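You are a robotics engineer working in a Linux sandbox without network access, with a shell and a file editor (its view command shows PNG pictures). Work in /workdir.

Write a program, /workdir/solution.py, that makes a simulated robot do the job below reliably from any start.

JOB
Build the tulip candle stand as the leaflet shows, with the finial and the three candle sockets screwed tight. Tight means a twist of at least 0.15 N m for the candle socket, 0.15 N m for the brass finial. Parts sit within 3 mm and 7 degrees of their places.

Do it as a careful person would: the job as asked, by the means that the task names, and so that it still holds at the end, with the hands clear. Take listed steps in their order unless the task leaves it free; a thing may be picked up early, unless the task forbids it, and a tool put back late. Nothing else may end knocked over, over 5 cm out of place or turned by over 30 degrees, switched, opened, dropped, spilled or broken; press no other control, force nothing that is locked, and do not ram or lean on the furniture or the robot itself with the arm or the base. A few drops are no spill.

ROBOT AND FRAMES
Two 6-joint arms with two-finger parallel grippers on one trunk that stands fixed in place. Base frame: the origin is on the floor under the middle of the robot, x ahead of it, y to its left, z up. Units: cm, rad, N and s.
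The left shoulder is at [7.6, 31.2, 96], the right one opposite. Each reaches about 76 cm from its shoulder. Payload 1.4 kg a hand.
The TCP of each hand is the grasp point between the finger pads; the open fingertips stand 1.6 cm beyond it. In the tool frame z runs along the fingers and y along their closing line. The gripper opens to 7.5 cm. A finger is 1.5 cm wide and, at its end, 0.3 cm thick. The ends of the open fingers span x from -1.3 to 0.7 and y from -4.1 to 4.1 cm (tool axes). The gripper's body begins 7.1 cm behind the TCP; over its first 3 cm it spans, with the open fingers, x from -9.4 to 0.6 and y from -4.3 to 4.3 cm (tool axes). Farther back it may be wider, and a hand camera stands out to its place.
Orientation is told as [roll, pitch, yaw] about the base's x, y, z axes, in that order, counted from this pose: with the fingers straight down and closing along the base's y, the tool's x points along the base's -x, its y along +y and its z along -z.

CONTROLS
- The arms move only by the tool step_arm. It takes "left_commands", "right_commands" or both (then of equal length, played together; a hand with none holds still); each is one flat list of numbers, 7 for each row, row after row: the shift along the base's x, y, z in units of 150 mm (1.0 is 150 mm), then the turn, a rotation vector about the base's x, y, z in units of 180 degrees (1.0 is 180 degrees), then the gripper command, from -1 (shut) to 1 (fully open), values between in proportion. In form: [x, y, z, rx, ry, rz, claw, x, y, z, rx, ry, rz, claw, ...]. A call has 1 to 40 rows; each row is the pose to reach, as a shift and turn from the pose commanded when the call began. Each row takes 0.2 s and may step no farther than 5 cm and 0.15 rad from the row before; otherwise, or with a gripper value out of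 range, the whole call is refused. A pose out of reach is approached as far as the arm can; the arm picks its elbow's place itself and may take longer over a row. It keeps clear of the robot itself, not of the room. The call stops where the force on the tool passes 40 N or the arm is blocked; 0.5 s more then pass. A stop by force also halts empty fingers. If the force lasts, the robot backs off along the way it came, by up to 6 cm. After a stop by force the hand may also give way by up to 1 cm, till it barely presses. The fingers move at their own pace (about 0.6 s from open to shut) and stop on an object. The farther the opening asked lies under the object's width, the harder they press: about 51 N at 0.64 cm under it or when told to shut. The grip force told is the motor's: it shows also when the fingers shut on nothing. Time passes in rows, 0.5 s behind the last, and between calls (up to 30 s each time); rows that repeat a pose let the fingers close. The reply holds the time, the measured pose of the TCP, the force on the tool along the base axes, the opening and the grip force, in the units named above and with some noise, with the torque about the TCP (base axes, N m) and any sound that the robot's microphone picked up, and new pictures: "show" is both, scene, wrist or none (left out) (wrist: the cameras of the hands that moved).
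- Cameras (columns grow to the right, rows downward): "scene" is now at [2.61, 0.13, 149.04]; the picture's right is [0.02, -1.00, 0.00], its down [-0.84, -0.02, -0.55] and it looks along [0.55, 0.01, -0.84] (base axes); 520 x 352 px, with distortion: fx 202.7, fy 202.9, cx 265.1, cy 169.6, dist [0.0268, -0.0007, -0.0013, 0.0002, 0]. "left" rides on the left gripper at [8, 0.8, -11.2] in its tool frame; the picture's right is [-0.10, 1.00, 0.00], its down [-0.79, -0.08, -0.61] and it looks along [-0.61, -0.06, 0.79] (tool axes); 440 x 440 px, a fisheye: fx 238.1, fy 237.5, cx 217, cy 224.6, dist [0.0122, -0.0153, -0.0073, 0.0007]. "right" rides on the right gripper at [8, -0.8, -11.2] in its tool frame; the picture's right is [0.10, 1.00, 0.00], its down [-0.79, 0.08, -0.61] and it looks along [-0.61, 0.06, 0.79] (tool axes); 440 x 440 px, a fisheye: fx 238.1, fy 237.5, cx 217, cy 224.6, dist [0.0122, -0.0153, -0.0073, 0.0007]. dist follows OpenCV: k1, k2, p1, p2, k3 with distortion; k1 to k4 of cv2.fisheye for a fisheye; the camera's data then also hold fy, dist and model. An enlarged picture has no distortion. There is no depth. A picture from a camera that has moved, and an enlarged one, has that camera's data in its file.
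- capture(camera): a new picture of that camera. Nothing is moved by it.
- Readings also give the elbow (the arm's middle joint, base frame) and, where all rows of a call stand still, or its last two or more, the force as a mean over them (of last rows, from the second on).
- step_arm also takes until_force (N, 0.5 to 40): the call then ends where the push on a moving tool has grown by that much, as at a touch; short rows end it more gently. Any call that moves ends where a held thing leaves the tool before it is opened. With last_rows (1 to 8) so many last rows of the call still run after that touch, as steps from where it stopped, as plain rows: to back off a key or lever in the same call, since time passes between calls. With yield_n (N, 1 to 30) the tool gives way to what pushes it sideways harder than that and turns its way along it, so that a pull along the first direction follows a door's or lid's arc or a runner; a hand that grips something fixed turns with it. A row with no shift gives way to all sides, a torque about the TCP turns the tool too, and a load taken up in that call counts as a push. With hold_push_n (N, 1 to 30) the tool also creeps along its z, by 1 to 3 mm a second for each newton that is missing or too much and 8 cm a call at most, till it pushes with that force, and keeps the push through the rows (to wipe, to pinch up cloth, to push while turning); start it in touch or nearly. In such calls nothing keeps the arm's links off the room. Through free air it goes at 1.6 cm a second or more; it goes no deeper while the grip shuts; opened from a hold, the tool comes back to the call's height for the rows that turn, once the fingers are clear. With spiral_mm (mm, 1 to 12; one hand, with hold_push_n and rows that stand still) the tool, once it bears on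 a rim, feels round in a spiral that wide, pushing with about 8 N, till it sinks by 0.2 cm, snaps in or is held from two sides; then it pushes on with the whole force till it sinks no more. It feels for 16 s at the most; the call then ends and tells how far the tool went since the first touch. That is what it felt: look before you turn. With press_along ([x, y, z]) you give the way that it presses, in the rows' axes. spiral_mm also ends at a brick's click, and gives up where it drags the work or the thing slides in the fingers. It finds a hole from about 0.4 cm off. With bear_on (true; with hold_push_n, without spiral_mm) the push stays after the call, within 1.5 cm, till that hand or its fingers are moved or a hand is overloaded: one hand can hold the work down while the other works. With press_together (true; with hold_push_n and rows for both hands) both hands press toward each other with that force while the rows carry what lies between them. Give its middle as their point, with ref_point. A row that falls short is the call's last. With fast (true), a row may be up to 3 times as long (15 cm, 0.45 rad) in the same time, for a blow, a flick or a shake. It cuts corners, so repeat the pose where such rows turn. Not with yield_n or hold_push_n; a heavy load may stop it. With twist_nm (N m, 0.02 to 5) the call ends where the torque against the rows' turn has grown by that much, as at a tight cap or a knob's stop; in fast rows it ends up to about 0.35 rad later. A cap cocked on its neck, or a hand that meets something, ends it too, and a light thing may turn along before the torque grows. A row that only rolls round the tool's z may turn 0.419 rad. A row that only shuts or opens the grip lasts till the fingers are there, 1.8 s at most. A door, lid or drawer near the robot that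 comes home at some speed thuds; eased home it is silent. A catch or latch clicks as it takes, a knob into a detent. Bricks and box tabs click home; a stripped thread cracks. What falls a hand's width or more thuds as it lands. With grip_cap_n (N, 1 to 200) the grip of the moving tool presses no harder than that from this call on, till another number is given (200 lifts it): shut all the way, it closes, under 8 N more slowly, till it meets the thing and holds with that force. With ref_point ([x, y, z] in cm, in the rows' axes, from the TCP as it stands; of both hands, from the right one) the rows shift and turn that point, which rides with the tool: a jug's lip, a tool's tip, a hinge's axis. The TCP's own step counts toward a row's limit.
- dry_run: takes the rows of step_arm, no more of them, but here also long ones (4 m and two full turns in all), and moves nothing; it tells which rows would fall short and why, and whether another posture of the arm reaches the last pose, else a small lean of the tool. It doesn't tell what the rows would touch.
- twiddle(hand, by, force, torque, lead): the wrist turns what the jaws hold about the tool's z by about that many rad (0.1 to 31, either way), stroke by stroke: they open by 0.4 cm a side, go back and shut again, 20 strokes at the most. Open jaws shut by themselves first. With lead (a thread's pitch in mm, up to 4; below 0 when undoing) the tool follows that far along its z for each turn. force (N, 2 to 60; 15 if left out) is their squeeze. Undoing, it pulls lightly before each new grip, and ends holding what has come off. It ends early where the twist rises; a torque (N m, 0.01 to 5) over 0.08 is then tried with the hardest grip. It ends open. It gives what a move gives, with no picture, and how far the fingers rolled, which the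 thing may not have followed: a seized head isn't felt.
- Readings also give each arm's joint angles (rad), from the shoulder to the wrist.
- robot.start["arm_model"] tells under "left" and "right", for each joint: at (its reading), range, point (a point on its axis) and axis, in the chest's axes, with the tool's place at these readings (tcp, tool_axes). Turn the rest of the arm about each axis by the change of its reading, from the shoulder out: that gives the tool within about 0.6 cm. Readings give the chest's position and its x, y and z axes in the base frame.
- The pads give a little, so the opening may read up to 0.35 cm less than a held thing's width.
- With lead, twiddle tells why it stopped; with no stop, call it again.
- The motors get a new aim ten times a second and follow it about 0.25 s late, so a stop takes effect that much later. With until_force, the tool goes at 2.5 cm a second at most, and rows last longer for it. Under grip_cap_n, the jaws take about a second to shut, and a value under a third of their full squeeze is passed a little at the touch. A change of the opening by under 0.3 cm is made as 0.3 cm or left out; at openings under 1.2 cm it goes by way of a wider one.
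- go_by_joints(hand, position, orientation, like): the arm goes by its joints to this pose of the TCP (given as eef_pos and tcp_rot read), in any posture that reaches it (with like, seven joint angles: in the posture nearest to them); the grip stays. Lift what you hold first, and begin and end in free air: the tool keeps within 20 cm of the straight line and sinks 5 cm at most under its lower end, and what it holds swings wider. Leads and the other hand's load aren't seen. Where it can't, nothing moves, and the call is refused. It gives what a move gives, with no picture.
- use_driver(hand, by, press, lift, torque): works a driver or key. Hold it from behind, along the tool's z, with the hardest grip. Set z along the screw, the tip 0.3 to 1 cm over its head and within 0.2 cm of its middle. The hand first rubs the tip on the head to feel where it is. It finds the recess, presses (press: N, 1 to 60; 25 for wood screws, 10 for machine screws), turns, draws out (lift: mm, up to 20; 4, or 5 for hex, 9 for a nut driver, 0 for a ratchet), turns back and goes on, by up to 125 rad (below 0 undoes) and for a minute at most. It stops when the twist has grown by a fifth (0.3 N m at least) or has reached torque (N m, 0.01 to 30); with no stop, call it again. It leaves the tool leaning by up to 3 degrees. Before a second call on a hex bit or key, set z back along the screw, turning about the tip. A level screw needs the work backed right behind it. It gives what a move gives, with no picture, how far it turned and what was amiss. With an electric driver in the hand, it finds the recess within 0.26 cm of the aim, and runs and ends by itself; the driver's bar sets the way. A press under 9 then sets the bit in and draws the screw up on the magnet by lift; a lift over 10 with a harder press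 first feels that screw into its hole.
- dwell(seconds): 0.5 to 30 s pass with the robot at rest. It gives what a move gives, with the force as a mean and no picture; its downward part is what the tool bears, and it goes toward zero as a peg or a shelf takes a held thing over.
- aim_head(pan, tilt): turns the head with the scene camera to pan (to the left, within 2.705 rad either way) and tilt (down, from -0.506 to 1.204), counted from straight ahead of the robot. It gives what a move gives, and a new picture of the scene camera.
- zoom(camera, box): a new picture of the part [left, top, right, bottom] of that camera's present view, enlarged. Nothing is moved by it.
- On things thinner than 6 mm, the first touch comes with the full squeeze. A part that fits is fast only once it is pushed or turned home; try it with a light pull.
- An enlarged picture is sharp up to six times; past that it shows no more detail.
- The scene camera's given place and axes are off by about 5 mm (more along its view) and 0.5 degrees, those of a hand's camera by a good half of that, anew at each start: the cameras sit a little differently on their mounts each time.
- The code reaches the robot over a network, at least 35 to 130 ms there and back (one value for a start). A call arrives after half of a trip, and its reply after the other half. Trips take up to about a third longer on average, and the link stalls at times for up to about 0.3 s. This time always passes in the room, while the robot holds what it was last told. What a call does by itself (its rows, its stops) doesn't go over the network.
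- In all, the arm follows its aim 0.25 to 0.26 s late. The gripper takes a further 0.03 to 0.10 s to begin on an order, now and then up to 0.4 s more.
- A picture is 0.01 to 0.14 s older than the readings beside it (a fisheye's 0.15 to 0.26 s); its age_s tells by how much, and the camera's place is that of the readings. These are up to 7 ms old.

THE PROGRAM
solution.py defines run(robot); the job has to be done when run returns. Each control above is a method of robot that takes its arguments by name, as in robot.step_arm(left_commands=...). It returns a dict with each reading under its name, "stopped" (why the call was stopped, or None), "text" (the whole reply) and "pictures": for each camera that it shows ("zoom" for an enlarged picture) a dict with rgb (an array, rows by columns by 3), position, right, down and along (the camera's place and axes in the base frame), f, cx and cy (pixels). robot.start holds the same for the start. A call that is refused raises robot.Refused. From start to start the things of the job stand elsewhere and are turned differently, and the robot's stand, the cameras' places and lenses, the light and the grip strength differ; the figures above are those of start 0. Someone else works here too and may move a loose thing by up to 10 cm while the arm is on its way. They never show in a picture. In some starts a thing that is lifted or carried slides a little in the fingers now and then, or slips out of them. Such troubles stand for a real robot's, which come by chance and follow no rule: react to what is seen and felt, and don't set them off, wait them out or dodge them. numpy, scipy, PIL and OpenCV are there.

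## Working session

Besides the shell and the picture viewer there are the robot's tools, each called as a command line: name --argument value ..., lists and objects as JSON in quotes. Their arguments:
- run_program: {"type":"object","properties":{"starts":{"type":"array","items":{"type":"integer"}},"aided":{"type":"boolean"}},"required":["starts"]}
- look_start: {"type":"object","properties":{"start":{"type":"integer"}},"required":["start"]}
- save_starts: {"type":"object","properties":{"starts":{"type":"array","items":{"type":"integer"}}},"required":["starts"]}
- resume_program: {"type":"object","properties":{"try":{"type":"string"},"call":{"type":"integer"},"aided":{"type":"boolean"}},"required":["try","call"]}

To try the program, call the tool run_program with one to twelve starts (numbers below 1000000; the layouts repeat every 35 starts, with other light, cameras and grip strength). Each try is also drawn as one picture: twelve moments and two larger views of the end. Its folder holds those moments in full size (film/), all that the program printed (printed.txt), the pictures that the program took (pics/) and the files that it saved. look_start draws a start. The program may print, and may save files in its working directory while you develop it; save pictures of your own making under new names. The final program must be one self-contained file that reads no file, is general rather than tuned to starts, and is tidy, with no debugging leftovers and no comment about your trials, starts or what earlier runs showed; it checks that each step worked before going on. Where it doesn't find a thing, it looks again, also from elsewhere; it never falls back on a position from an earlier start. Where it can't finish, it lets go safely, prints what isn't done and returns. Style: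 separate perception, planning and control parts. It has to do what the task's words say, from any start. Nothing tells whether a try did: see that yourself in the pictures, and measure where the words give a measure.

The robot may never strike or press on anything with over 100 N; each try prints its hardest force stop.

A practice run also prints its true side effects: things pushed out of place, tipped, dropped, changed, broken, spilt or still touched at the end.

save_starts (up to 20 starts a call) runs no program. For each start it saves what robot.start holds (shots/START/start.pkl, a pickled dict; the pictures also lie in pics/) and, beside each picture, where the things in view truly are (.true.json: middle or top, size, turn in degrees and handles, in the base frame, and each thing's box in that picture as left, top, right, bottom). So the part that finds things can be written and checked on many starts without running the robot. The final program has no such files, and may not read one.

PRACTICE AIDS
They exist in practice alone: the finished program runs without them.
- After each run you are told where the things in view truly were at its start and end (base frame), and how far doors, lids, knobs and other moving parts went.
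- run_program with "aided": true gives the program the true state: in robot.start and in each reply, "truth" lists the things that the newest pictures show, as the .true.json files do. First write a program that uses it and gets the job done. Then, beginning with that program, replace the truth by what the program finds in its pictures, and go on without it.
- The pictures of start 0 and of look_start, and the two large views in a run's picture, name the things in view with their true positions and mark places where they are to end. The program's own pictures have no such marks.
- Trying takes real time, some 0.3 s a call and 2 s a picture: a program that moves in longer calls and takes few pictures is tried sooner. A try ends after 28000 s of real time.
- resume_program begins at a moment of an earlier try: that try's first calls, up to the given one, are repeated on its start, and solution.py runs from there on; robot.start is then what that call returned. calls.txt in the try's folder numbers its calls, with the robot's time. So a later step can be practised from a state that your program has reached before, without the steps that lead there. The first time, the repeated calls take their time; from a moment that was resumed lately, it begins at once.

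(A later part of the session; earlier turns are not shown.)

```bash
cd /workdir; cat src/37_find.py src/40_eyes.py src/50_arm.py
```

```text
# =====================================================================================
# Perception: the table, and the search for parts on it
# =====================================================================================

class Layout:
    """A map of the table top and of the trays on it."""

    CELL, CORNER, SIZE = 0.5, np.array([10.0, -80.0]), (200, 320)

    def __init__(self, picture, level):
        cells = np.stack(np.meshgrid(*map(np.arange, self.SIZE), indexing='ij'), axis=2).reshape(-1, 2)
        self.places = self.CORNER + self.CELL * cells
        pixels = picture.project(np.c_[self.places, np.full(len(cells), level + 0.5)]).reshape(*self.SIZE, 2)
        wood, tray, ruby = (Picture.sample(picture.tints[name], pixels) > 0.5 for name in ('wood', 'tray', 'ruby'))
        top = self.filled(self.shaped(self.shaped(wood | tray, cv2.MORPH_CLOSE, 0.5), cv2.MORPH_OPEN, 2.5), most=1)
        inland = self.filled(self.shaped(self.shaped(wood, cv2.MORPH_OPEN, 0.5) & top, cv2.MORPH_CLOSE, 18), most=1)
        tray = self.shaped(self.shaped((tray | ruby) & top & inland, cv2.MORPH_CLOSE, 1.0), cv2.MORPH_OPEN, 1.5)
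        trays = self.filled(tray, most=3, convex=True)
        self.on_top, self.on_tray = self.depth(top), self.depth(trays) - self.depth(~trays)

    @classmethod
    def depth(cls, mask):
        """How far each cell lies within a mask."""
        return cls.CELL * cv2.distanceTransform(np.pad(mask, 1).astype(np.uint8), cv2.DIST_L2, 5)[1:-1, 1:-1]

    @classmethod
    def shaped(cls, mask, operation, radius):
        kernel = cv2.getStructuringElement(cv2.MORPH_ELLIPSE, (2 * round(radius / cls.CELL) + 1,) * 2)
        return cv2.morphologyEx(mask.astype(np.uint8), operation, kernel) > 0

    @classmethod
    def filled(cls, mask, most, convex=False):
        """The largest patches of a mask without their holes."""
        outlines = cv2.findContours(mask.astype(np.uint8), cv2.RETR_EXTERNAL, cv2.CHAIN_APPROX_SIMPLE)[0]
        out = np.zeros(mask.shape, np.uint8)
        for outline in sorted(outlines, key=cv2.contourArea)[-most:]:
            if cv2.contourArea(outline) * cls.CELL ** 2 > 250:
                cv2.fillPoly(out, [cv2.convexHull(outline) if convex else outline], 1)
        return out > 0

    def lookup(self, values, points):
        cells = np.clip(np.round((np.asarray(points)[..., :2] - self.CORNER) / self.CELL), 0, np.array(self.SIZE) - 1).astype(int)
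        return values[cells[..., 0], cells[..., 1]]

    def ground(self, points):
        """How high above the table a thing stands at these points."""
        return TRAY_FLOOR * ramp(self.lookup(self.on_tray, points), -1.0, 1.0)

    def room(self, points):
        """How far these points are from the trays and from the table's edge."""
        return np.minimum(-self.lookup(self.on_tray, points), self.lookup(self.on_top, points) + 1.0)

    def middle(self):
        """The middle of the place where the work is laid out."""
        trays = self.places[(self.on_tray.ravel() > 0) & (self.places[:, 0] < 75)]
        return np.mean(np.percentile(trays, (5, 95), axis=0), axis=0) if len(trays) else np.array([47.0, 0.0])


class Match:
    """A place where a picture seems to show a part of some kind."""

    def __init__(self, kind, at, score):
        self.kind, self.at, self.score = kind, at, score
        self.middle = apply(at, kind.middle)


def uncovered(picture, parts):
    """The pixels that none of these parts takes up."""
    mask = np.ones(picture.size[::-1], np.uint8)
    rim = np.array([heading(k * math.pi / 6) for k in range(12)])
    for part in parts:
        for x, y, radius, low, high in part.kind.bulk:
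            corners = np.vstack([(x, y, z) + (radius + 0.25) * rim for z in (low, high + 0.25)])
            pixels = picture.project(apply(part.at, corners))
            if picture.inside(pixels, -100).all():
                cv2.fillConvexPoly(mask, cv2.convexHull(np.round(pixels).astype(np.int32)), 0)
    return mask


def search(picture, kind, rests, layout, level, known):
    """The places on the table where a kind, lying in one of some ways, best fits the edges and tints of a picture."""
    tint = cv2.blur(picture.tints[kind.tint], (5, 5)) * uncovered(picture, known)
    rows, columns = np.nonzero(tint[::2, ::2] > 0.3)
    seeds, edges, eye = 2.0 * np.c_[columns, rows], picture.edge_maps(2), picture.camera.at[:3, 3]
    found = []
    for rest in rests:
        mark = apply(rest, kind.mark)
        spots = picture.on_level(seeds, level + TRAY_FLOOR + mark[2])
        spots = picture.on_level(seeds, level + layout.ground(spots - mark)[:, None] + mark[2])
        usable = np.flatnonzero((layout.lookup(layout.on_top, spots - mark) > 0) & (spots[:, 0] < 80) & picture.inside(seeds))
        cells = np.floor(spots[usable, :2] / (0.11 * (eye[2] - level))).astype(int) @ (1000, 1)
        for cell in np.unique(cells):
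            members = usable[cells == cell]
            centre = spots[members].mean(axis=0)
            sighting = Sighting(picture, Anchor(None, shifted(rest, centre - mark), kind.stored), [], 50)
            if len(members) < 4 or sighting.framed < 0.9 * sighting.wanted or sighting.outline.sum() < 8:
                continue
            shifts = seeds[members] - picture.project(centre)
            x, y = np.moveaxis(np.clip(np.round(sighting.pixels + shifts[:, None]), 0, picture.size - 1).astype(int), 2, 0)
            bins = np.round(np.arctan2(*sighting.normals.T[::-1]) / math.pi * picture.BINS).astype(int) % picture.BINS
            scores = edges[bins, y, x] @ sighting.weights / sighting.weights.sum() + 0.5 * sighting.contrast(kind.tint, shifts)
            found += [Match(kind, shifted(rest, spots[members[i]] - mark), scores[i]) for i in np.argsort(-scores)[:12:3]]
    return found

# =====================================================================================
# Perception: looking at the parts
# =====================================================================================

LOOSE = spread(0.15, 0.2, 0.03, 1.0)


class Part(Frame):
    """A part of the stand. Its parent is the table, the hand that holds it or the part that it sits on."""

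    def __init__(self, kind, parent, nominal, deviations):
        super().__init__(parent, nominal, deviations, kind.shape)
        self.kind = kind
        self.holder = None

    @property
    def middle(self):
        return apply(self.at, self.kind.middle)

    def pivots(self, angles):
        """Twists that swing the held part between the pads."""
        grip = self.local[:3, :3] @ self.kind.grip_point
        return [np.r_[grip - rot(Y * angle) @ grip, Y * angle] for angle in angles]

    def allow_slip(self, shift, swing):
        """Lets the held part have slid along the pads and swung between them."""
        twist = self.pivots([1e-3])[0] * 1e3 * swing
        self.loosen(np.r_[shift, 0.01, shift, np.array([0.3, 0.1, 0.3]) * DEG])
        self.estimate.cov[self.block, self.block] += np.outer(twist, twist)

    def centre_in_hand(self):
        """Takes into account that the pads hold the gripped axis midway between them and along their faces."""
        for _ in range(2):
            local = self.local
            reach, axis = local[:3, :3] @ self.kind.grip_point, local[:3, 2]
            rows = np.zeros((2, len(self.estimate.mean)))
            rows[0, self.block] = lever(reach)[1] / 0.025
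            rows[1, self.block] = np.r_[0, 0, 0, np.cross(axis, Y)] / (0.7 * DEG)
            self.estimate.correct(np.array([(local[1, 3] + reach[1]) / 0.025, axis[1] / (0.7 * DEG)]), rows)


class Seat:
    """Where a part belongs on another part, and how far above that it begins to enter."""

    def __init__(self, parent, local, entry):
        self.parent, self.local, self.entry = parent, local, entry

    @property
    def at(self):
        return self.parent.at @ self.local

    def miss(self, part):
        """The twist by which a part is off this seat, in the seat's axes; a round part has no turn to be off by."""
        relative = inv(self.at) @ part.at
        turn = relative[:3, :3] if part.kind is BRANCH else turn_between(Z, relative[:3, 2])
        return np.r_[relative[:3, 3], rotvec(turn)]


class Eyes:
    """The cameras, and what has been seen with them."""

    def __init__(self, link, estimate, arms):
        self.link, self.estimate, self.arms = link, estimate, arms
        self.table = Frame(Anchor(estimate), upright((0, 0, 74.0)), spread(0, 0.02, 0.3, 0))
        self.lens = link.robot.start['pictures']['scene']
        self.camera = Frame(Anchor(estimate, camera_pose(self.lens)), np.eye(4), spread(0.4, 0.5, 0.7))
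        self.parts = []

    def zoom(self, arm, centre, radius):
        """An enlarged picture round a point, by an arm's camera or, with None, by the head's."""
        owner = arm or self
        whole = Lens(owner.lens, owner.camera)
        pixel = whole.project(centre)[0]
        half = max(radius * whole.focal[0] / np.linalg.norm(centre - owner.camera.at[:3, 3]), whole.size[1] / 12)
        half = np.minimum(half * whole.size / whole.size[1], whole.size / 2)
        pixel = np.clip(pixel, half, whole.size - half)
        box = [int(round(v)) for v in (*(pixel - half), *(pixel + half))]
        return self.picture(arm, self.link.call('zoom', camera=arm.side if arm else 'scene', box=box)['pictures']['zoom'])

    def whole(self, arm):
        name = arm.side if arm else 'scene'
        return self.picture(arm, self.link.call('capture', camera=name)['pictures'][name])

    def picture(self, arm, data):
        if arm:
            arm.update(camera_pose(data) @ inv(arm.camera.nominal), arm.joints)
        return Picture(data, (arm or self).camera)

    def fit(self, pictures, bodies):
        return Fit(self.estimate, pictures, bodies, [*self.arms, *self.parts]).run()

# =====================================================================================
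# Control: the arms
# =====================================================================================

FINGERS_DOWN = np.diag([-1.0, 1.0, -1.0])


def pointing(azimuth, tilt):
    """Tool axes with the closing line level and the fingers tilted from straight down toward an azimuth."""
    return rot(Z * azimuth) @ rot(-Y * tilt) @ FINGERS_DOWN


def eased(count):
    t = np.arange(1, count + 1) / count
    return t * t * (3 - 2 * t)


def line(start, goal, stride=1.5):
    """Tool poses, one a row, along a straight way that begins and ends gently."""
    twist = difference(goal, start)
    count = math.ceil(1.5 * max(np.linalg.norm(twist[:3]) / stride, np.linalg.norm(twist[3:]) / 0.08) + 0.5)
    return [nudged(start, share * twist) for share in eased(count)]


class Trouble(Exception):
    """A step did not go as it should."""


class Stopped(Trouble):
    """The robot cut a move short."""


class Link:
    """Passes calls on to the robot, and the readings in each reply on to both arms."""

    def __init__(self, robot):
        self.robot, self.arms = robot, []

    def call(self, name, **arguments):
        reply = getattr(self.robot, name)(**arguments)
        for arm in self.arms:
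            arm.read(reply)
        return reply


class Chain:
    """The six joints of an arm."""

    USED = [0, 1, 3, 4, 5, 6]
    STRAIGHTEST_ELBOW = 0.45

    def __init__(self, model, chest):
        self.rest = np.array(model['at'], float)[self.USED]
        self.limits = np.array(model['range'], float)[self.USED]
        self.limits[2, 0] = self.STRAIGHTEST_ELBOW
        self.points = apply(chest, np.array(model['point'])[self.USED])
        self.axes = unit(np.array(model['axis'])[self.USED] @ chest[:3, :3].T)
        self.tool = chest @ pose(model['tcp'], square_up(np.array(model['tool_axes'], float).T))
        self.base = self.points[0]

    def forward(self, joints):
        """The tool's pose, its slope by the joints, and a point on each joint's axis."""
        turn, shift = np.eye(3), np.zeros(3)
        axes, points = np.zeros((2, 6, 3))
        for i, angle in enumerate(joints - self.rest):
            axes[i], points[i] = turn @ self.axes[i], turn @ self.points[i] + shift
            turn = turn @ rot(self.axes[i] * angle)
            shift = points[i] - turn @ self.points[i]
        tool = pose(shift, turn) @ self.tool
        return tool, np.vstack([np.cross(axes, tool[:3, 3] - points).T, axes.T]), points

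    def inverse(self, goal, joints=None):
        """Joint angles that put the tool at the goal, or None."""
        if joints is None:
            bearing = azimuth_of(goal[:3, 3] - self.base)
            turn = wrap(azimuth_of(goal[:3, 1]) - math.pi / 2 - bearing)
            mirror = -np.sign(self.axes[0, 2])
            joints = np.array([-mirror * bearing, 0.4, 1.6, 0.6, math.pi / 2, 0.8 * mirror * turn])
        for _ in range(25):
            tool, slope, _ = self.forward(joints)
            error = difference(goal, tool)
            if np.abs(error[:3]).max() < 2e-3 and np.abs(error[3:]).max() < 1e-4:
                return wrap(joints)
            step = np.linalg.lstsq(slope, error, rcond=1e-6)[0]
            joints = joints + step * min(1.0, 0.5 / np.abs(step).max())
            joints[2] = max(joints[2], 0.33)
        return None

    def room(self, joints):
        """How far the joint nearest to a limit is from it."""
        if joints is None:
            return -1.0
        return float(min(np.min(joints - self.limits[:, 0]), np.min(self.limits[:, 1] - joints)))


class Play:
    """Learns by how much each joint stays behind its aim: a bias, and friction against the way it goes."""

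    GROWTH_WITH_REACH = np.array([0, 0.00026, 0, 0, 0, 0])

    def __init__(self, chain):
        self.chain = chain
        self.value = np.c_[[0, -0.002, -0.001, 0, 0, 0], [0.0045, 0.004, 0.0085, 0.008, 0.0075, 0.007]]
        self.cov = np.tile(np.diag([0.004, 0.0025]) ** 2, (6, 1, 1))

    def lag(self, way, joints):
        reach = np.linalg.norm((self.chain.forward(joints)[0][:3, 3] - self.chain.base)[:2])
        return self.value[:, 0] + way * (self.value[:, 1] + self.GROWTH_WITH_REACH * reach)

    def drift(self, amount):
        self.cov[:, 0, 0] += amount ** 2
        self.cov[:, 1, 1] += (0.3 * amount) ** 2

    def learn(self, way, surprise, moved):
        for i in np.flatnonzero(moved):
            row = np.array([1, way[i]])
            gain = self.cov[i] @ row / (row @ self.cov[i] @ row + 0.002 ** 2)
            self.value[i] += gain * np.clip(surprise[i], -0.02, 0.02)
            self.cov[i] -= np.outer(gain, row @ self.cov[i])


class Arm:
    """One arm. As a frame it is the tool where it truly is: the joints' readings plus estimated offsets."""

    OFFSETS = np.array([0.016, 0.016, 0.016, 0.032, 0.032, 0.032])
    BACKLASH = np.array([0.0022, 0.0008, 0.0003, 0.0003, 0.0006, 0.0008])
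    STIFFNESS = np.array([80.0, 80.0, 80.0, 10.0, 10.0, 10.0])

    def __init__(self, link, side, estimate):
        self.link, self.side, self.estimate = link, side, estimate
        link.arms.append(self)
        self.sign = 1 if side == 'left' else -1
        start = link.robot.start
        self.chain = Chain(start['arm_model'][side], pose(start['chest position'], square_up(np.array(start['chest axes']).T)))
        self.block = estimate.add(self.OFFSETS)
        self.play = Play(self.chain)
        self.way, self.lash = np.zeros(6), np.zeros(6)
        self.joints, self.cached, self.shapes = None, (None, None), {}
        self.read(start)
        self.aim = self.joints
        self.opening, self.squeeze = FULL_OPENING, None
        self.held, self.lead = None, np.zeros(6)
        self.lens = start['pictures'][side]
        self.camera = Frame(self, inv(self.reading) @ camera_pose(self.lens), spread(0.28, 0.35))

    def read(self, reply):
        """Takes in the readings of a reply."""
        side = self.side
        if side + '_eef_pos' in reply:
            axes = Rotation.from_euler('xyz', reply[side + '_tcp_rot']).as_matrix() @ FINGERS_DOWN
            self.update(pose(reply[side + '_eef_pos'], axes), np.array(reply[side + '_joint angles'], float)[Chain.USED])
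            self.force = np.array(reply.get(side + '_mean force', reply[side + '_force']), float)
            self.torque = np.array(reply[side + '_wrist_torque'], float)
            self.width = reply[side + '_grip_width']

    def update(self, reading, coarse):
        """Takes in the tool's pose as read, which tells the joints more finely than their own readings do."""
        joints = self.chain.inverse(reading, coarse)
        joints = coarse if joints is None else joints
        if self.joints is not None:
            travel = np.maximum(np.abs(joints - self.joints) - 0.001, 0)
            self.lash = np.clip(self.lash + np.sign(joints - self.joints) * travel / 0.002, -1, 1)
            backlash = 0.0004 * np.minimum(travel / 0.01, 1) + 0.00015
            wander = (0.0015 * np.sqrt(travel) + 0.004 * min(np.linalg.norm(travel), 2.0)) * (1, 1, 1, 1.5, 1.5, 1.5)
            self.estimate.loosen(self.block, np.hypot(backlash, wander))
        self.reading, self.joints, self.cached = reading, joints, (None, None)

    @property
    def offsets(self):
        return self.estimate.mean[self.block]

    def posture(self):
        if self.cached[0] is not self.estimate.mean:
            self.cached = self.estimate.mean, self.chain.forward(self.joints + self.offsets - self.BACKLASH * self.lash)
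        return self.cached[1]

    @property
    def at(self):
        return self.posture()[0]

    def slope(self):
        rows = np.zeros((6, len(self.estimate.mean)))
        rows[:, self.block] = self.posture()[1]
        return rows

    @property
    def shape(self):
        width = round(self.width, 2)
        if width not in self.shapes:
            self.shapes = {width: gripper_shape(width)}
        return self.shapes[width]

    def solve(self, goal, near=None):
        """The joint readings at which the tool truly is at the goal, or None."""
        joints = self.chain.inverse(goal, None if near is None else near + self.offsets)
        return None if joints is None else joints - self.offsets

    def tool_at(self, joints):
        return self.chain.forward(joints + self.offsets)[0]

    def give(self, joints, force, torque=(0, 0, 0)):
        """By how much the aims must lead the joints for the tool to exert a force and a torque."""
        return self.chain.forward(joints)[1].T @ np.r_[np.asarray(force) / 100, torque] / self.STIFFNESS

    def track(self, path):
        """The joint readings along a path of tool poses."""
        joints, track = self.joints, []
        for goal in path:
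            joints = self.solve(goal, joints)
            if self.chain.room(joints) < 0.025:
                raise Trouble('the %s arm does not reach' % self.side)
            track.append(joints)
        return track

    def aims_for(self, track, push):
        """Aims that make the joints follow a track in spite of friction and backlash while the tool exerts a push."""
        reached, way, aims = self.joints - self.BACKLASH * self.lash, self.way.copy(), []
        aim = self.aim - self.lead
        for count, joints in enumerate(track, 1):
            moves = np.abs(joints - reached) > np.where(np.sign(joints - reached) == way, 0.0003, 0.0008)
            way = np.where(moves, np.sign(joints - reached), way)
            reached = np.where(moves, joints, reached)
            aim = np.where(moves, joints + self.BACKLASH * way + self.play.lag(way, joints), aim)
            lead = self.lead + (self.give(joints, push) - self.lead) * min(1.0, count / min(len(track), 4))
            aims.append(aim + lead)
        return aims, way, lead

    def send(self, aims, openings=None, **options):
        """Plays joint aims as rows of step_arm; tells why it was stopped, if it was."""
        openings = [self.opening] * len(aims) if openings is None else openings
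        rows, last = [], self.aim
        for aim, opening in zip(aims, openings):
            step = difference(self.chain.forward(aim)[0], self.chain.forward(last)[0])
            parts = math.ceil(max(np.linalg.norm(step[:3]) / 4.6, np.linalg.norm(step[3:]) / 0.14, 0.5))
            rows += [(last + (aim - last) * (k + 1) / parts, opening) for k in range(parts)]
            last = aim
        for first in range(0, len(rows), 40):
            origin, commands = self.chain.forward(self.aim)[0], []
            for aim, opening in rows[first:first + 40]:
                step = difference(self.chain.forward(aim)[0], origin)
                commands += [*(step[:3] / 15), *(step[3:] / math.pi), 2 * opening / FULL_OPENING - 1]
            reply = self.link.call('step_arm', **{self.side + '_commands': [float(c) for c in commands]}, **options)
            self.aim, self.opening = aim, opening
            if reply['stopped']:
                self.aim, self.lead = self.joints, np.zeros(6)
                return reply['stopped']
        return None

    def play_aims(self, aims, openings=None, **options):
        stopped = self.send(aims + aims[-1:], openings and openings + openings[-1:], **options)
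        if stopped:
            raise Stopped('the %s arm was %s' % (self.side, stopped))

    def follow(self, track, push=None, openings=None, **options):
        """Moves along a track of joint readings: in touch, with a push in newtons, or else in free air."""
        before = self.joints
        aims, self.way, self.lead = self.aims_for(track, self.bearing_force if push is None else push)
        self.play_aims(aims, openings, **options)
        self.play.drift(0.0005 + 0.004 * min(1.0, np.abs(self.joints - before).max()))
        if push is None:
            surprise = self.aim - self.joints - self.lead - self.play.lag(self.way, self.joints)
            if np.abs(surprise).max() > 0.05:
                self.aim = self.aim - surprise
            else:
                self.play.learn(self.way, surprise, (self.joints - before) * self.way > 0.004)

    @property
    def bearing_force(self):
        return Z * (self.held.kind.weight if self.held else 0.0)

    def move(self, goal, stride=1.5, push=None, **options):
        self.follow(self.track(line(self.at, goal, stride)), push, **options)

    def settle(self, goal, point, weights, tolerance, tries=6):
        """Creeps to a nearby goal with the joints that promise the least weighted error at a point of the tool."""
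        for attempt in range(tries + 1):
            carry = weights[:, None] * lever(self.at[:3, :3] @ point)
            error, slope = carry @ difference(goal, self.at), carry @ self.posture()[1]
            if np.linalg.norm(error) < tolerance or attempt == tries:
                print('     settled in', attempt, np.linalg.norm(error) * 10, error * 10)
                return np.linalg.norm(error) < tolerance
            lag, bias = self.aim - self.joints - self.lead, self.play.lag(0, self.joints)
            friction, options = self.play.lag(1, self.joints) - bias, []
            for count in (1, 2, 3, 4):
                for used in map(list, combinations(range(6), count)):
                    step = np.zeros(6)
                    step[used] = np.linalg.solve(slope[:, used].T @ slope[:, used] + 4 * np.eye(count), slope[:, used].T @ error)
                    slack = np.maximum(0.75 * friction - np.sign(step) * (lag - bias), 0)
                    scatter = np.abs(np.sign(step)) * (0.001 + 0.08 * slack)
                    cost = np.sum((slope @ step - error) ** 2) + np.sum((slope * scatter) ** 2)
                    options.append((cost, step, slack))
            _, step, slack = min(options, key=lambda option: option[0])
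            self.way = np.where(step != 0, np.sign(step), self.way)
            self.play_aims([self.aim + step + np.sign(step) * slack])

    def strain(self):
        """The force (N) and torque (N m) that the tool exerts, as told by how far the joints stay behind their aims."""
        slope = self.chain.forward(self.joints)[1]
        torques = self.STIFFNESS * (self.aim - self.joints - self.play.lag(self.way, self.joints))
        return np.linalg.solve(slope.T, torques) * (100, 100, 100, 1, 1, 1)

    def grip(self, opening, squeeze=None):
        """Opens or shuts the fingers where the hand is."""
        options = {} if squeeze in (None, self.squeeze) else {'grip_cap_n': squeeze}
        self.squeeze = squeeze or self.squeeze
        opening = min(opening, FULL_OPENING)
        return self.send([self.aim] * 2, [opening] * 2, **options)

    def park_at(self, goal):
        """Goes to a pose in free air by the robot's own joint motion, which also tells the aim exactly."""
        joints = self.chain.inverse(goal)
        angles = Rotation.from_matrix(goal[:3, :3] @ FINGERS_DOWN).as_euler('xyz')
        self.link.call('go_by_joints', hand=self.side, position=[float(v) for v in goal[:3, 3]],
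                       orientation=[float(v) for v in angles], like=[float(v) for v in np.insert(joints, 2, 0)])
        self.aim, self.way, self.lead = joints, np.sign(joints - self.joints), np.zeros(6)
```

```bash
cd /workdir; cat src/60_plan.py xjob.py
```

```text
# =====================================================================================
# Planning: grasps, viewpoints and ways through free air
# =====================================================================================

def grasp(kind, at, azimuth, tilt):
    """The tool's pose that grips a part standing at a pose."""
    axes = turn_between(Z, at[:3, 2]) @ pointing(azimuth, tilt)
    ahead = np.cross(axes[:, 1], at[:3, 2])
    tip = apply(at, (kind.grip_at, 0, kind.tip_height)) - (0.56 * math.cos(tilt) - 0.4 * math.sin(tilt)) * ahead
    return pose(tip - axes @ FINGER_TIP, axes)


def hand_balls(opening):
    """Balls (x, y, z, radius) in the tool's axes that stand for the fingers, the gripper, the camera and the wrist."""
    balls = []
    for side in (1, -1):
        sections = (FINGER_SECTIONS + (0, opening / 2, 0)) * (1, side, 1)
        for near, far in zip(sections[:-1], sections[1:]):
            for share in (0, 0.33, 0.67):
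                corners = near + share * (far - near)
                balls += [(*point, 0.05) for point in (*corners, (corners[0] + corners[1]) / 2, (corners[2] + corners[3]) / 2)]
    balls += [(x, y, -9, 2.2) for x in (-7.6, -4.4, -1.2) for y in (-4, 0, 4)]
    balls += [(-4.4, 0, z, 3.4) for z in (-13, -17, -21, -25)]
    balls += [(8.5, 0, -12, 2.3), (5, 0, -12.5, 1.3), (2, 0, -12.5, 1.3)]
    return np.array(balls)


def part_balls(kind):
    """Balls in the part's axes that stand for its underside and flanks."""
    return np.array([(x + radius * math.cos(a), y + radius * math.sin(a), z, 0.05) for x, y, radius, low, high in kind.bulk
                     for a in np.arange(8) * math.pi / 4 for z in (low, high)])


def placed(balls, at):
    return np.c_[apply(at, balls[:, :3]), balls[:, 3]]


def arm_balls(arm, joints):
    """Balls that stand for a whole arm in a posture."""
    tool, _, points = arm.chain.forward(joints + arm.offsets)
    forearm = [(*(points[2] + share * (points[3] - points[2])), 4.5) for share in np.linspace(0, 1, 5)]
    return np.vstack([placed(hand_balls(arm.opening), tool), forearm])


class Obstacles:
    """Parts as upright cylinders, and other things as balls."""

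    def __init__(self, bodies, balls=None, floor=-np.inf):
        rows = [np.c_[apply(at, np.c_[kind.bulk[:, :2], kind.bulk[:, 3:].mean(axis=1)]), kind.bulk[:, 2],
                      (kind.bulk[:, 4] - kind.bulk[:, 3]) / 2] for kind, at in bodies]
        self.cylinders = np.vstack(rows) if rows else np.array([[0, 0, -1e3, 0, 0]])
        self.balls, self.floor = balls, floor

    def clearance(self, balls):
        offset = balls[:, None, :3] - self.cylinders[:, :3]
        out = np.hypot(offset[..., 0], offset[..., 1]) - self.cylinders[:, 3]
        up = np.abs(offset[..., 2]) - self.cylinders[:, 4]
        gaps = np.hypot(np.maximum(out, 0), np.maximum(up, 0)) + np.minimum(np.maximum(out, up), 0)
        least = np.min(np.minimum(gaps.min(axis=1), balls[:, 2] - self.floor) - balls[:, 3])
        if self.balls is not None:
            apart = np.linalg.norm(balls[:, None, :3] - self.balls[:, :3], axis=2) - balls[:, 3:] - self.balls[:, 3]
            least = min(least, apart.min() - 1.5)
        return float(least)


class Planner:
    """Chooses poses and ways from what the eyes know."""

    def __init__(self, eyes, arms):
        self.eyes, self.arms = eyes, arms

    def other(self, arm):
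        return self.arms[1] if arm is self.arms[0] else self.arms[0]

    def obstacles(self, without=(), arm=None, floor=-np.inf):
        """The parts but those named and, for an arm, the other arm."""
        bodies = [(part.kind, part.at) for part in self.eyes.parts if part not in without]
        other = None if arm is None else self.other(arm)
        return Obstacles(bodies, other and arm_balls(other, other.joints), self.eyes.table.at[2, 3] + floor)

    def route(self, arm, goal):
        """A track of joint readings from where the arm is up, across and down to a goal."""
        start, end = arm.at, arm.solve(goal)
        if arm.chain.room(end) < 0.03:
            raise Trouble('the %s arm does not reach' % arm.side)
        balls = hand_balls(max(arm.opening, arm.width))
        if arm.held:
            balls = np.vstack([balls, placed(part_balls(arm.held.kind), arm.held.local)])
        room = self.obstacles([arm.held], arm, floor=1.5)
        floor = min(start[2, 3], goal[2, 3])
        best = None
        for back in (0, 5, 10, 15):
            for height in floor + np.array([0, 2, 4, 6, 8, 10, 12, 15, 18, 21, 24, 27]):
                vias = [self.raised(arm, at, height, back) for at in (start, goal)]
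                first, last = arm.solve(vias[0], arm.joints), arm.solve(vias[1], end)
                if min(arm.chain.room(first), arm.chain.room(last)) < 0.05:
                    break
                across = [arm.tool_at(first + share * (last - first)) for share in np.linspace(0, 1, 14)]
                gap = min(room.clearance(placed(balls, at)) for at in across)
                for at, via in zip((start, goal), vias):
                    there = room.clearance(placed(balls, at))
                    for share in (0.25, 0.5, 0.75):
                        on_way = room.clearance(placed(balls, between(at, via, share)))
                        gap = min(gap, on_way if on_way < min(there, 2.0) - 0.3 else np.inf)
                if best is None or gap > best[0] + 0.2:
                    best = gap, vias, first, last
                if gap >= 2.5:
                    break
            if best and best[0] >= 2.5:
                break
        if best is None or best[0] < 0.6:
            raise Trouble('the %s arm has no free way' % arm.side)
        _, vias, first, last = best
        track = arm.track(line(start, vias[0], 2.5)) if np.abs(difference(vias[0], start)).max() > 0.1 else []
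        way = np.linalg.norm(vias[1][:3, 3] - vias[0][:3, 3])
        count = math.ceil(1.5 * max(way / 3.5, np.abs(last - first).max() / 0.12) + 0.5)
        track += [first + share * (last - first) for share in eased(count)]
        if np.abs(difference(vias[1], goal)).max() > 0.1:
            track += [arm.solve(at, last) for at in line(vias[1], goal, 2.0)]
        return track

    @staticmethod
    def raised(arm, at, height, back):
        """The pose lifted to a height and, where that is far up, drawn back toward the arm's base."""
        lift = max(0.0, height - at[2, 3])
        return shifted(at, lift * Z - back * unit((at[:3, 3] - arm.chain.base) * (1, 1, 0)))

    @staticmethod
    def bearing(arm, point):
        return azimuth_of(point - arm.chain.base)

    def ease(self, arm, poses, opening, room):
        """How comfortable a set of tool poses is: 1 at best, under 0 when out of reach or in the way of something."""
        balls, joints, worst = hand_balls(opening), None, 1.0
        for at in poses:
            joints = arm.solve(at, joints)
            worst = min(worst, (arm.chain.room(joints) - 0.08) / 0.3)
            if worst < 0:
                return worst
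            worst = min(worst, (room.clearance(placed(balls, at)) - 0.1) / 1.0)
        return worst

    def watching(self, arm, point, away_from):
        """A pose from which an idle arm's camera sees a point from the side, across the line of the working camera."""
        room, options = self.obstacles(arm=arm, floor=2.0), []
        sight = point - away_from
        for turn in np.arange(-60, 61, 15) * DEG:
            azimuth = self.bearing(arm, point) + turn
            for distance, rise, tilt in ((24, 4, 45), (24, 8, 40), (28, 4, 45), (28, 10, 40), (32, 12, 40)):
                axes = pointing(azimuth, tilt * DEG)
                eye = point - distance * heading(azimuth) + rise * Z
                at = pose(eye - axes @ arm.camera.nominal[:3, 3], axes)
                joints = arm.solve(at)
                if arm.chain.room(joints) < 0.15:
                    continue
                gap = room.clearance(arm_balls(arm, joints))
                across = abs(math.sin(azimuth - azimuth_of(sight)))
                options.append((min(gap, 3.5) + 3 * across - 0.08 * distance - 0.05 * rise - 0.2 * abs(turn), gap, at))
        options = [option for option in options if option[1] > 2.0]
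        return max(options, key=lambda option: option[0])[2] if options else None

    def choose_hold(self, arm, part, seat, tilts):
        """The tilt, and the azimuths at the part and at its seat, with which an arm best takes it there."""
        kind, room = part.kind, self.obstacles([part], floor=TRAY_FLOOR - 0.7)
        opening, best = kind.opening, (-np.inf,)

        def options(at, heights, tilt, azimuths):
            bearing = self.bearing(arm, apply(at, (kind.grip_at, 0, 0)))
            scores = []
            for azimuth in azimuths:
                turn, tool = wrap(azimuth - bearing), grasp(kind, at, azimuth, tilt)
                ease = self.ease(arm, [shifted(tool, h * Z) for h in heights], opening, room) if abs(turn) < 1.75 else -1
                scores.append(ease - 0.2 * turn ** 2 if ease > 0 else -np.inf)
            return np.array(scores)

        azimuths = np.arange(-180, 180, 10) * DEG
        turn = azimuth_of(seat.at[:3, 0]) - azimuth_of(part.at[:3, 0])
        for rank, tilt in enumerate(tilts):
            here = options(part.at, (0, 4), tilt, azimuths)
            there = options(seat.at, (0, seat.entry + 2), tilt, azimuths + turn)
            if kind is BRANCH:
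                first = second = np.argmax(here + there)
            else:
                first, second = np.argmax(here), np.argmax(there)
            score = here[first] + there[second] - 0.1 * rank
            if score > best[0]:
                best = score, tilt, azimuths[first], azimuths[second] + turn
        return best

    def site_cost(self, centres, yaws):
        """How awkward the cups are to reach when the foot stands at these places."""
        turns = yaws[:, None] + np.arange(3) * THIRD
        cups = centres[:, None] + (POCKET_RADIUS + CUP_REACH) * np.stack([np.cos(turns), np.sin(turns)], axis=2)
        cost = 0
        for arm, easy in zip(self.arms, (48, 42)):
            reach = np.linalg.norm(cups - arm.chain.base[:2], axis=2)
            cost = cost + np.maximum(reach.max(axis=1) - easy, 0) ** 2 + np.maximum(29 - reach.min(axis=1), 0) ** 2
        return cost

    def choose_tow(self, foot, room_at):
        """The arm, and the foot's poses on the way, that bring it to a better place; None if it is good enough.

        Lifted a little by the end of a bracket, the foot swivels on its far edge and slides along that bracket.
        """
        centre, yaw = foot.at[:2, 3], azimuth_of(foot.at[:3, 0])
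        now = self.site_cost(centre[None], np.array([yaw]))[0]
        margin = min(FOOT_RADIUS + 1.5, room_at(centre[None])[0] - 0.2)
        grid = np.meshgrid(yaw + np.arange(3) * THIRD, np.arange(-70, 71, 7) * DEG, np.arange(0, 24), np.arange(-49, 50, 7) * DEG)
        start, first, distance, second = (axis.ravel() for axis in grid)

        def place(index, shares):
            along = lambda angle: np.stack([np.cos(angle), np.sin(angle)], axis=-1)
            angle = start[index] + shares[0] * first[index]
            heel = centre - FOOT_HEEL * along(start[index]) + shares[1] * distance[index, None] * along(angle)
            angle = angle + shares[2] * second[index]
            return heel + FOOT_HEEL * along(angle), angle

        stages = [np.clip(t - np.arange(3), 0, 1) for t in np.linspace(0, 3, 19)]
        cost = self.site_cost(*place(slice(None), (1, 1, 1))) + 4 * (first ** 2 + second ** 2) + 0.1 * distance
        for shares in stages:
            cost[room_at(place(slice(None), shares)[0]) < margin] = np.inf
        cost[np.cos(start) > 0.3] = np.inf
        level = foot.at[2, 3]
        room = self.obstacles([foot])
        for index in np.argsort(cost)[:400]:
            if cost[index] > 0.7 * now - 8:
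                break
            poses = [upright((*xy, level), angle) for xy, angle in (place(index, shares) for shares in stages)]
            for arm in sorted(self.arms, key=lambda arm: -heading(start[index]) @ unit(arm.chain.base - foot.at[:3, 3])):
                for tilt in (35 * DEG, 45 * DEG, 55 * DEG):
                    tools = [grasp(FOOT, at, azimuth_of(at[:3, 0]) + math.pi, tilt) for at in poses]
                    if self.ease(arm, [shifted(tools[0], 4 * Z), *tools[::3], shifted(tools[-1], 4 * Z)], FOOT.opening, room) > 0.3:
                        return arm, tilt, poses
        return None

    def choose_stroke(self, arm, part, at, tilts):
        """The tilt and the two azimuths between which an arm can best turn a screw part clockwise."""
        kind, room, best = part.kind, self.obstacles([part]), (-np.inf,)
        turns = np.arange(90, -91, -10) * DEG
        bearing = self.bearing(arm, at[:3, 3])
        for tilt in tilts:
            tools = [grasp(kind, at, bearing + turn, tilt) for turn in turns]
            free = [self.ease(arm, [tool, shifted(tool, 1.2 * Z)], kind.opening, room) > 0.1 for tool in tools]
            first = 0
            for last, good in enumerate(free):
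                first = first if good else last + 1
                if last > first and turns[first] - turns[last] - tilt > best[0]:
                    best = turns[first] - turns[last] - tilt, tilt, bearing + turns[first], bearing + turns[last]
        return best[1:]

def say(*a): print('  ', *a)
class Job:
    def __init__(self, robot):
        self.robot, self.estimate = robot, Estimate()
        link = Link(robot)
        self.left, self.right = self.arms = [Arm(link, side, self.estimate) for side in ('left', 'right')]
        self.eyes = Eyes(link, self.estimate, self.arms)
        self.plan = Planner(self.eyes, self.arms)
        self.stand = []

    def rest_pose(self, arm):
        return pose((22, 42 * arm.sign, 99), pointing(0.3 * arm.sign, 25 * DEG))

    def go(self, arm, goal, opening=None):
        arm.opening = opening or arm.opening
        arm.follow(self.plan.route(arm, goal))

    def rest(self, arm):
        if np.linalg.norm(arm.at[:3, 3] - self.rest_pose(arm)[:3, 3]) > 4:
            self.go(arm, self.rest_pose(arm))

    def look(self, arms, centre, radius, bodies, tag=''):
        TAG[0] = tag
        return self.eyes.fit([self.eyes.zoom(arm, centre, radius) for arm in arms], bodies)

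    def calibrate(self, arm):
        foot = self.foot; F = foot.at[:3, 3]
        for turn, opening in ((30, 7.5), (-30, 3.0)):
            azimuth = self.plan.bearing(arm, F) + turn * DEG * arm.sign
            back = max(7, np.linalg.norm((F - arm.chain.base)[:2]) - 50)
            self.go(arm, pose(F - back * heading(azimuth) + 20 * Z, pointing(azimuth, 35 * DEG)), opening); TAG[0] = 'calib'
            if opening > 7:
                self.eyes.fit([self.eyes.whole(arm)], [arm, foot])
            self.look([arm], (foot.at[:3, 3] + 12 * Z + arm.at[:3, 3]) / 2, 7, [arm, foot], 'calib')

    def approach(self, arm, part, goal, opening, lift=3.5):
        kind = part.kind
        centre = lambda: apply(part.at, (kind.middle + kind.grip_point) / 2 if kind is not FOOT else (3, 0, 11))
        radius = min(kind.size, 5)
        self.go(arm, shifted(goal(), lift * Z), opening)
        fit = self.look([arm], centre() + Z, max(6, radius * 1.3), [arm, part], 'over ' + kind.name)
        if fit.support(part)[0] < 0.45:
            first = fit.support(part)[0], self.estimate.save(); fit.undo(); part.loosen(spread(1.5, 1, 0.8, 5))
            if self.eyes.fit(fit.pictures, fit.bodies).support(part)[0] < first[0] + 0.03: self.estimate.restore(first[1])
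        arm.move(goal(), 0.5)
        self.look([arm], centre(), max(4.5, radius * 1.2), [arm, part], 'at ' + kind.name)
        arm.settle(goal(), 0 * Z, np.array([1, 1, 0.7, 4, 4, 4]), 0.13)

    def tow(self, arm, tilt, poses):
        foot = self.foot
        turn = round(wrap(azimuth_of(poses[0][:3, 0]) - azimuth_of(foot.at[:3, 0])) / THIRD) * THIRD
        foot.nominal = foot.nominal @ upright((0, 0, 0), turn)
        self.approach(arm, foot, lambda: grasp(FOOT, foot.at, azimuth_of(foot.at[:3, 0]) + math.pi, tilt), FOOT.opening)
        arm.grip(0, 200); start = arm.at; hold = inv(foot.at) @ start; level = start[2, 3]
        say('width', arm.width, 'tilt', tilt / DEG, arm.side, [(p[:2, 3], round(azimuth_of(p[:3, 0]) / DEG)) for p in poses[::6]])
        foot.attach(arm, spread(0.1, 1))
        arm.follow([arm.solve(start, arm.joints)] * 4, Z * 8); say('lifted', difference(arm.at, start) * MM, arm.force)
        for leg in range(3):
            legs = [p @ hold for p in poses[6 * leg:6 * leg + 7]]
            if np.abs(difference(legs[0], legs[-1])).max() < 1e-3: continue
            path = [at for a, b in zip(legs[:-1], legs[1:]) for at in (between(a, b, t) for t in np.linspace(0, 1, 1 + math.ceil(np.linalg.norm((a - b)[:3, 3]) / 0.45))[1:])]
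            pull = 5 * poses[6][:3, 0] if leg == 1 else 0 * Z
            arm.follow(arm.track(path), Z * 8 + pull); say('leg', leg, difference(arm.at, path[-1]) * MM, arm.force, arm.width); truth_of(self.robot, 'foot')
        at = foot.at; flat = upright((*at[:2, 3], poses[0][2, 3]), azimuth_of(at[:3, 0]))
        arm.way = 0 * arm.way
        arm.aim, arm.lead, arm.way = arm.aim, arm.lead, arm.way
        q = arm.solve(flat @ hold, arm.joints); end = q + arm.play.lag(0, q)
        arm.play_aims([arm.aim + (end - arm.aim) * t for t in eased(6)]); arm.lead = 0 * arm.lead
        say('down', difference(arm.at, flat @ hold) * MM, arm.force)
        at = foot.at
        foot.put(self.eyes.table, upright((at[0, 3], at[1, 3], 0), azimuth_of(at[:3, 0])), spread(0.4, 0.02, 0.01, 3))
        arm.grip(3.5); arm.move(shifted(arm.at, 4.5 * Z), 1)
        self.look([arm], foot.at[:3, 3] + 10 * Z, 8, [arm, foot], 'slid'); truth_of(self.robot, 'foot')
        say('foot', foot.at[:3, 3], azimuth_of(foot.at[:3, 0]) / DEG)

    def pick(self, arm, part, azimuth, tilt):
        kind = part.kind
        part.loosen(LOOSE)
        relative = azimuth - azimuth_of(part.at[:3, 0])
        self.approach(arm, part, lambda: grasp(kind, part.at, azimuth_of(part.at[:3, 0]) + relative if kind is BRANCH else azimuth, tilt),
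                      kind.opening, max(3.5, kind.height - kind.tip_height + 0.5))
        arm.grip(0, kind.squeeze); say('width', arm.width)
        part.attach(arm, np.r_[0.05, 0.3, 0.05, np.array([2, 1, 2]) * DEG]); arm.held = part
        part.centre_in_hand()
        arm.move(shifted(arm.at, 3 * Z), 0.4)
        before = part.local
        self.look([arm], part.middle, max(4, kind.size * 1.3), [arm, part], 'held ' + kind.name)
        say('in hand', difference(part.local, before) * MM, 'w', arm.width)

    def holding_at(self, arm, seat, height, azimuth):
        """The tool's pose that holds its part a height above the seat."""
        part, there = arm.held, seat.at @ pose(height * Z)
        if part.kind is not BRANCH:
            there = there @ upright((0, 0, 0), azimuth + math.pi / 2 - azimuth_of((there @ inv(part.local))[:3, 1]))
        return there @ inv(part.local)

    def align(self, arm, seat, azimuth, height=None, tolerance=0.06, tries=6):
        part = arm.held
        height = seat.miss(part)[2] if height is None else height
        weights = np.array([1, 1, 0.25, 3.5, 3.5, 3.5 if part.kind is BRANCH else 0.3])
        return arm.settle(self.holding_at(arm, seat, height, azimuth), part.local[:3, 3], weights, tolerance, tries)

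    def line_up(self, arm, seat, azimuth):
        part, watcher = arm.held, self.plan.other(arm)
        goal = lambda height: self.holding_at(arm, seat, height, azimuth)
        self.go(arm, goal(seat.entry + 1.8))
        mouth = lambda: apply(seat.at, (0, 0, seat.entry))
        view = self.plan.watching(watcher, mouth(), arm.camera.at[:3, 3])
        self.watchers = [arm] if view is None else [arm, watcher]
        if view is not None:
            self.go(watcher, view, 7.5)
        self.inspect(arm, part, seat, 7, 'line')
        arm.move(goal(seat.entry + 1.0), 0.3); say('  1.0', seat.miss(part) * MM)
        arm.move(goal(seat.entry + 0.4), 0.3); say('  0.4', seat.miss(part) * MM)
        self.inspect(arm, part, seat, 4.5, 'line')
        self.align(arm, seat, azimuth, seat.entry + 0.3)

    def inspect(self, arm, part, seat, radius, tag):
        centre = (apply(seat.at, (0, 0, seat.entry)) + apply(part.at, (min(1, part.kind.grip_at), 0, min(part.kind.height / 2, 2)))) / 2
        near = [p for p in self.stand if p is self.foot or np.linalg.norm(p.middle - centre) < radius + p.kind.size]
        fit = self.look(self.watchers, centre, radius, near + [arm] + ([part] if part not in near else []), tag + ' ' + part.kind.name)
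        say('miss', seat.miss(part) * MM, 'sd', part.doubt(seat.parent) * MM)
        return fit

    def lower(self, arm, seat, azimuth):
        part = arm.held
        for height in [h for h in (seat.entry - 0.4, seat.entry - 1.1) if h > 0.4] + [0]:
            arm.move(shifted(arm.at, (height - seat.miss(part)[2]) * Z), 0.25, arm.bearing_force); say('at', height, seat.miss(part) * MM)
            if height > 0:
                self.align(arm, seat, azimuth, None, 0.09, 2)
        arm.follow([arm.joints] * 3, -2.0 * Z); say('pressed', seat.miss(part) * MM, 'f', arm.force)
        part.allow_slip(0.05, 5 * DEG); self.foot.loosen(spread(0.03, 0.01, 0.001, 0.3))
        fit = self.inspect(arm, part, seat, 4.5, 'in')
        if fit.support(part)[0] < 0.45:
            fit.retry(part, part.pivots(np.array([-12, -6, 6, 12]) * DEG)); say('miss', seat.miss(part) * MM)

    def release(self, arm, seat):
        part = arm.held
        arm.follow([arm.joints] * 2, 0 * Z)
        part.attach(seat.parent, spread(0.15, 3)); arm.held = None; self.stand.append(part)
        arm.grip(part.kind.opening); arm.move(shifted(arm.at, max(3, part.kind.height - part.kind.tip_height + 0.8) * Z), 1)
        self.check(arm, part, seat)

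    def check(self, arm, part, seat):
        fit = self.inspect(arm, part, seat, max(5, part.kind.size * 1.4), 'left')
        if fit.support(part)[0] < 0.45:
            fit.retry(part, [difference(seat.local, part.nominal) - fit.prior[0][part.block] if part.kind is BRANCH else np.r_[seat.local[:3, 3] - part.nominal[:3, 3], rotvec(turn_between(part.nominal[:3, 2], Z))] - fit.prior[0][part.block]]); say('miss', seat.miss(part) * MM)

    def press_home(self, arm, part, seat):
        top = apply(part.at, (0, 0, PEG_TOP)); room = self.plan.obstacles([part]); best = (-np.inf,)
        for tilt in np.array([15, 25, 35]) * DEG:
            for turn in np.arange(-75, 76, 15) * DEG:
                axes = pointing(self.plan.bearing(arm, top) + turn, tilt)
                tool = pose(top - axes @ (FINGER_TIP - 0.1 * X), axes)
                score = self.plan.ease(arm, [shifted(tool, h * Z) for h in (1.0, -0.3)], 0, room) - 0.1 * turn ** 2 - 0.3 * tilt
                best = max(best, (score, tool, tilt, turn), key=lambda option: option[0])
        say('press', best[0], best[2] / DEG, best[3] / DEG); tool = best[1]
        self.go(arm, shifted(tool, 1.0 * Z), 1e-3)
        self.inspect(arm, part, seat, 4.5, 'tap')
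        shift = apply(part.at, (0, 0, PEG_TOP)) - top
        arm.settle(shifted(tool, shift + 0.5 * Z), FINGER_TIP, np.array([1, 1, 0.2, 1, 1, 1]), 0.1)
        home = shifted(tool, apply(seat.at, (0, 0, PEG_TOP)) - top)
        arm.move(home, 0.15, 0 * Z); say('tapped', difference(arm.at, home) * MM, arm.force)
        for force in (3, 6, 9):
            arm.follow([arm.solve(home, arm.joints)] * 3, -force * Z); say('tapped', difference(arm.at, home) * MM, arm.force)
            if difference(arm.at, home)[2] < 0.08: break
        arm.move(shifted(arm.at, 2.5 * Z), 0.6)
        part.put(seat.parent, seat.local, spread(0.1, 2)); self.foot.loosen(spread(0.05, 0.01, 0.001, 0.5))
        self.check(arm, part, seat)

    def fit_part(self, arm, part, seat, tilts):
        hold = self.plan.choose_hold(arm, part, seat, np.array(tilts) * DEG)
        print('PART', part.kind, np.array(hold) / (1, DEG, DEG, DEG) if len(hold) > 1 else 'no hold')
        _, tilt, here, there = hold
        self.pick(arm, part, here, tilt)
        self.rest(self.plan.other(arm))
        self.line_up(arm, seat, there)
        self.lower(arm, seat, there)
        return there


    def bring_near(self):
        P = self.P; d, s, c = P[DISC][0].at[:2, 3], P[SOCKET][0].at[:2, 3], P[CANDLE][0].at[:2, 3]
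        nl = unit(P[CANDLE][1].at[:2, 3] - c)[::-1] * (1, -1); nr = unit(P[SOCKET][1].at[:2, 3] - s)[::-1] * (-1, 1)
        room_at = lambda xy: np.minimum(np.minimum((xy - d) @ nl - 4.5, (xy - s) @ nr - 4.2), xy[:, 0] - c[0] + 8)
        for _ in range(2):
            tow = self.plan.choose_tow(self.foot, room_at)
            if tow is None: break
            self.rest(self.plan.other(tow[0])); self.tow(*tow)

    def branches(self):
        foot, L = self.foot, self.left
        seats = [Seat(foot, upright((0, 0, 0), k * THIRD) @ pose((POCKET_RADIUS, 0, PLATE_TOP)), POCKET_TOP - PLATE_TOP) for k in range(3)]
        for br, wanted in zip(self.P[BRANCH], (100, -20, 220)):
            seat = min(seats, key=lambda seat: abs(wrap(azimuth_of(seat.at[:3, 0]) - wanted * DEG))); seats.remove(seat)
            self.fit_part(L, br, seat, (30, 35, 25, 40)); self.release(L, seat)
            if seat.miss(br)[2] > 0.15: self.press_home(L, br, seat)
            truth_of(self.robot, 'branch')

    def stroke(self, arm, part, axis, tilt, first, last, pitch=0.15):
        count = math.ceil(1.3 * abs(first - last) / 0.12)
        start = arm.at
        path = [shifted(turned_about(start, axis, (last - first) * t), pitch * (last - first) * t / (2 * math.pi) * Z) for t in (eased(count) + np.arange(1, count + 1) / count) / 2]
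        arm.follow(arm.track(path), -1.5 * Z)
        say('stroke', difference(arm.at, path[-1]) * MM, 'strain', arm.strain(), 'T', arm.torque, 'f', arm.force, 'w', arm.width)

def begin(robot):
    robot = Recorder(robot)
    if robot.start['clock'] > 0: return restore(robot, open('/workdir/resume.txt').read().strip())
    job = Job(robot); job.P = P = truth_parts(robot, job.eyes); job.foot = P[FOOT][0]; job.stand.append(job.foot); job.done = []
    for arm in job.arms: arm.park_at(job.rest_pose(arm))
    job.foot.loosen(spread(3, 0.01, 0.01, 2))
    return job
def stage(job, name, work):
    if name not in job.done:
        work(); job.done.append(name); checkpoint(job, name)
```

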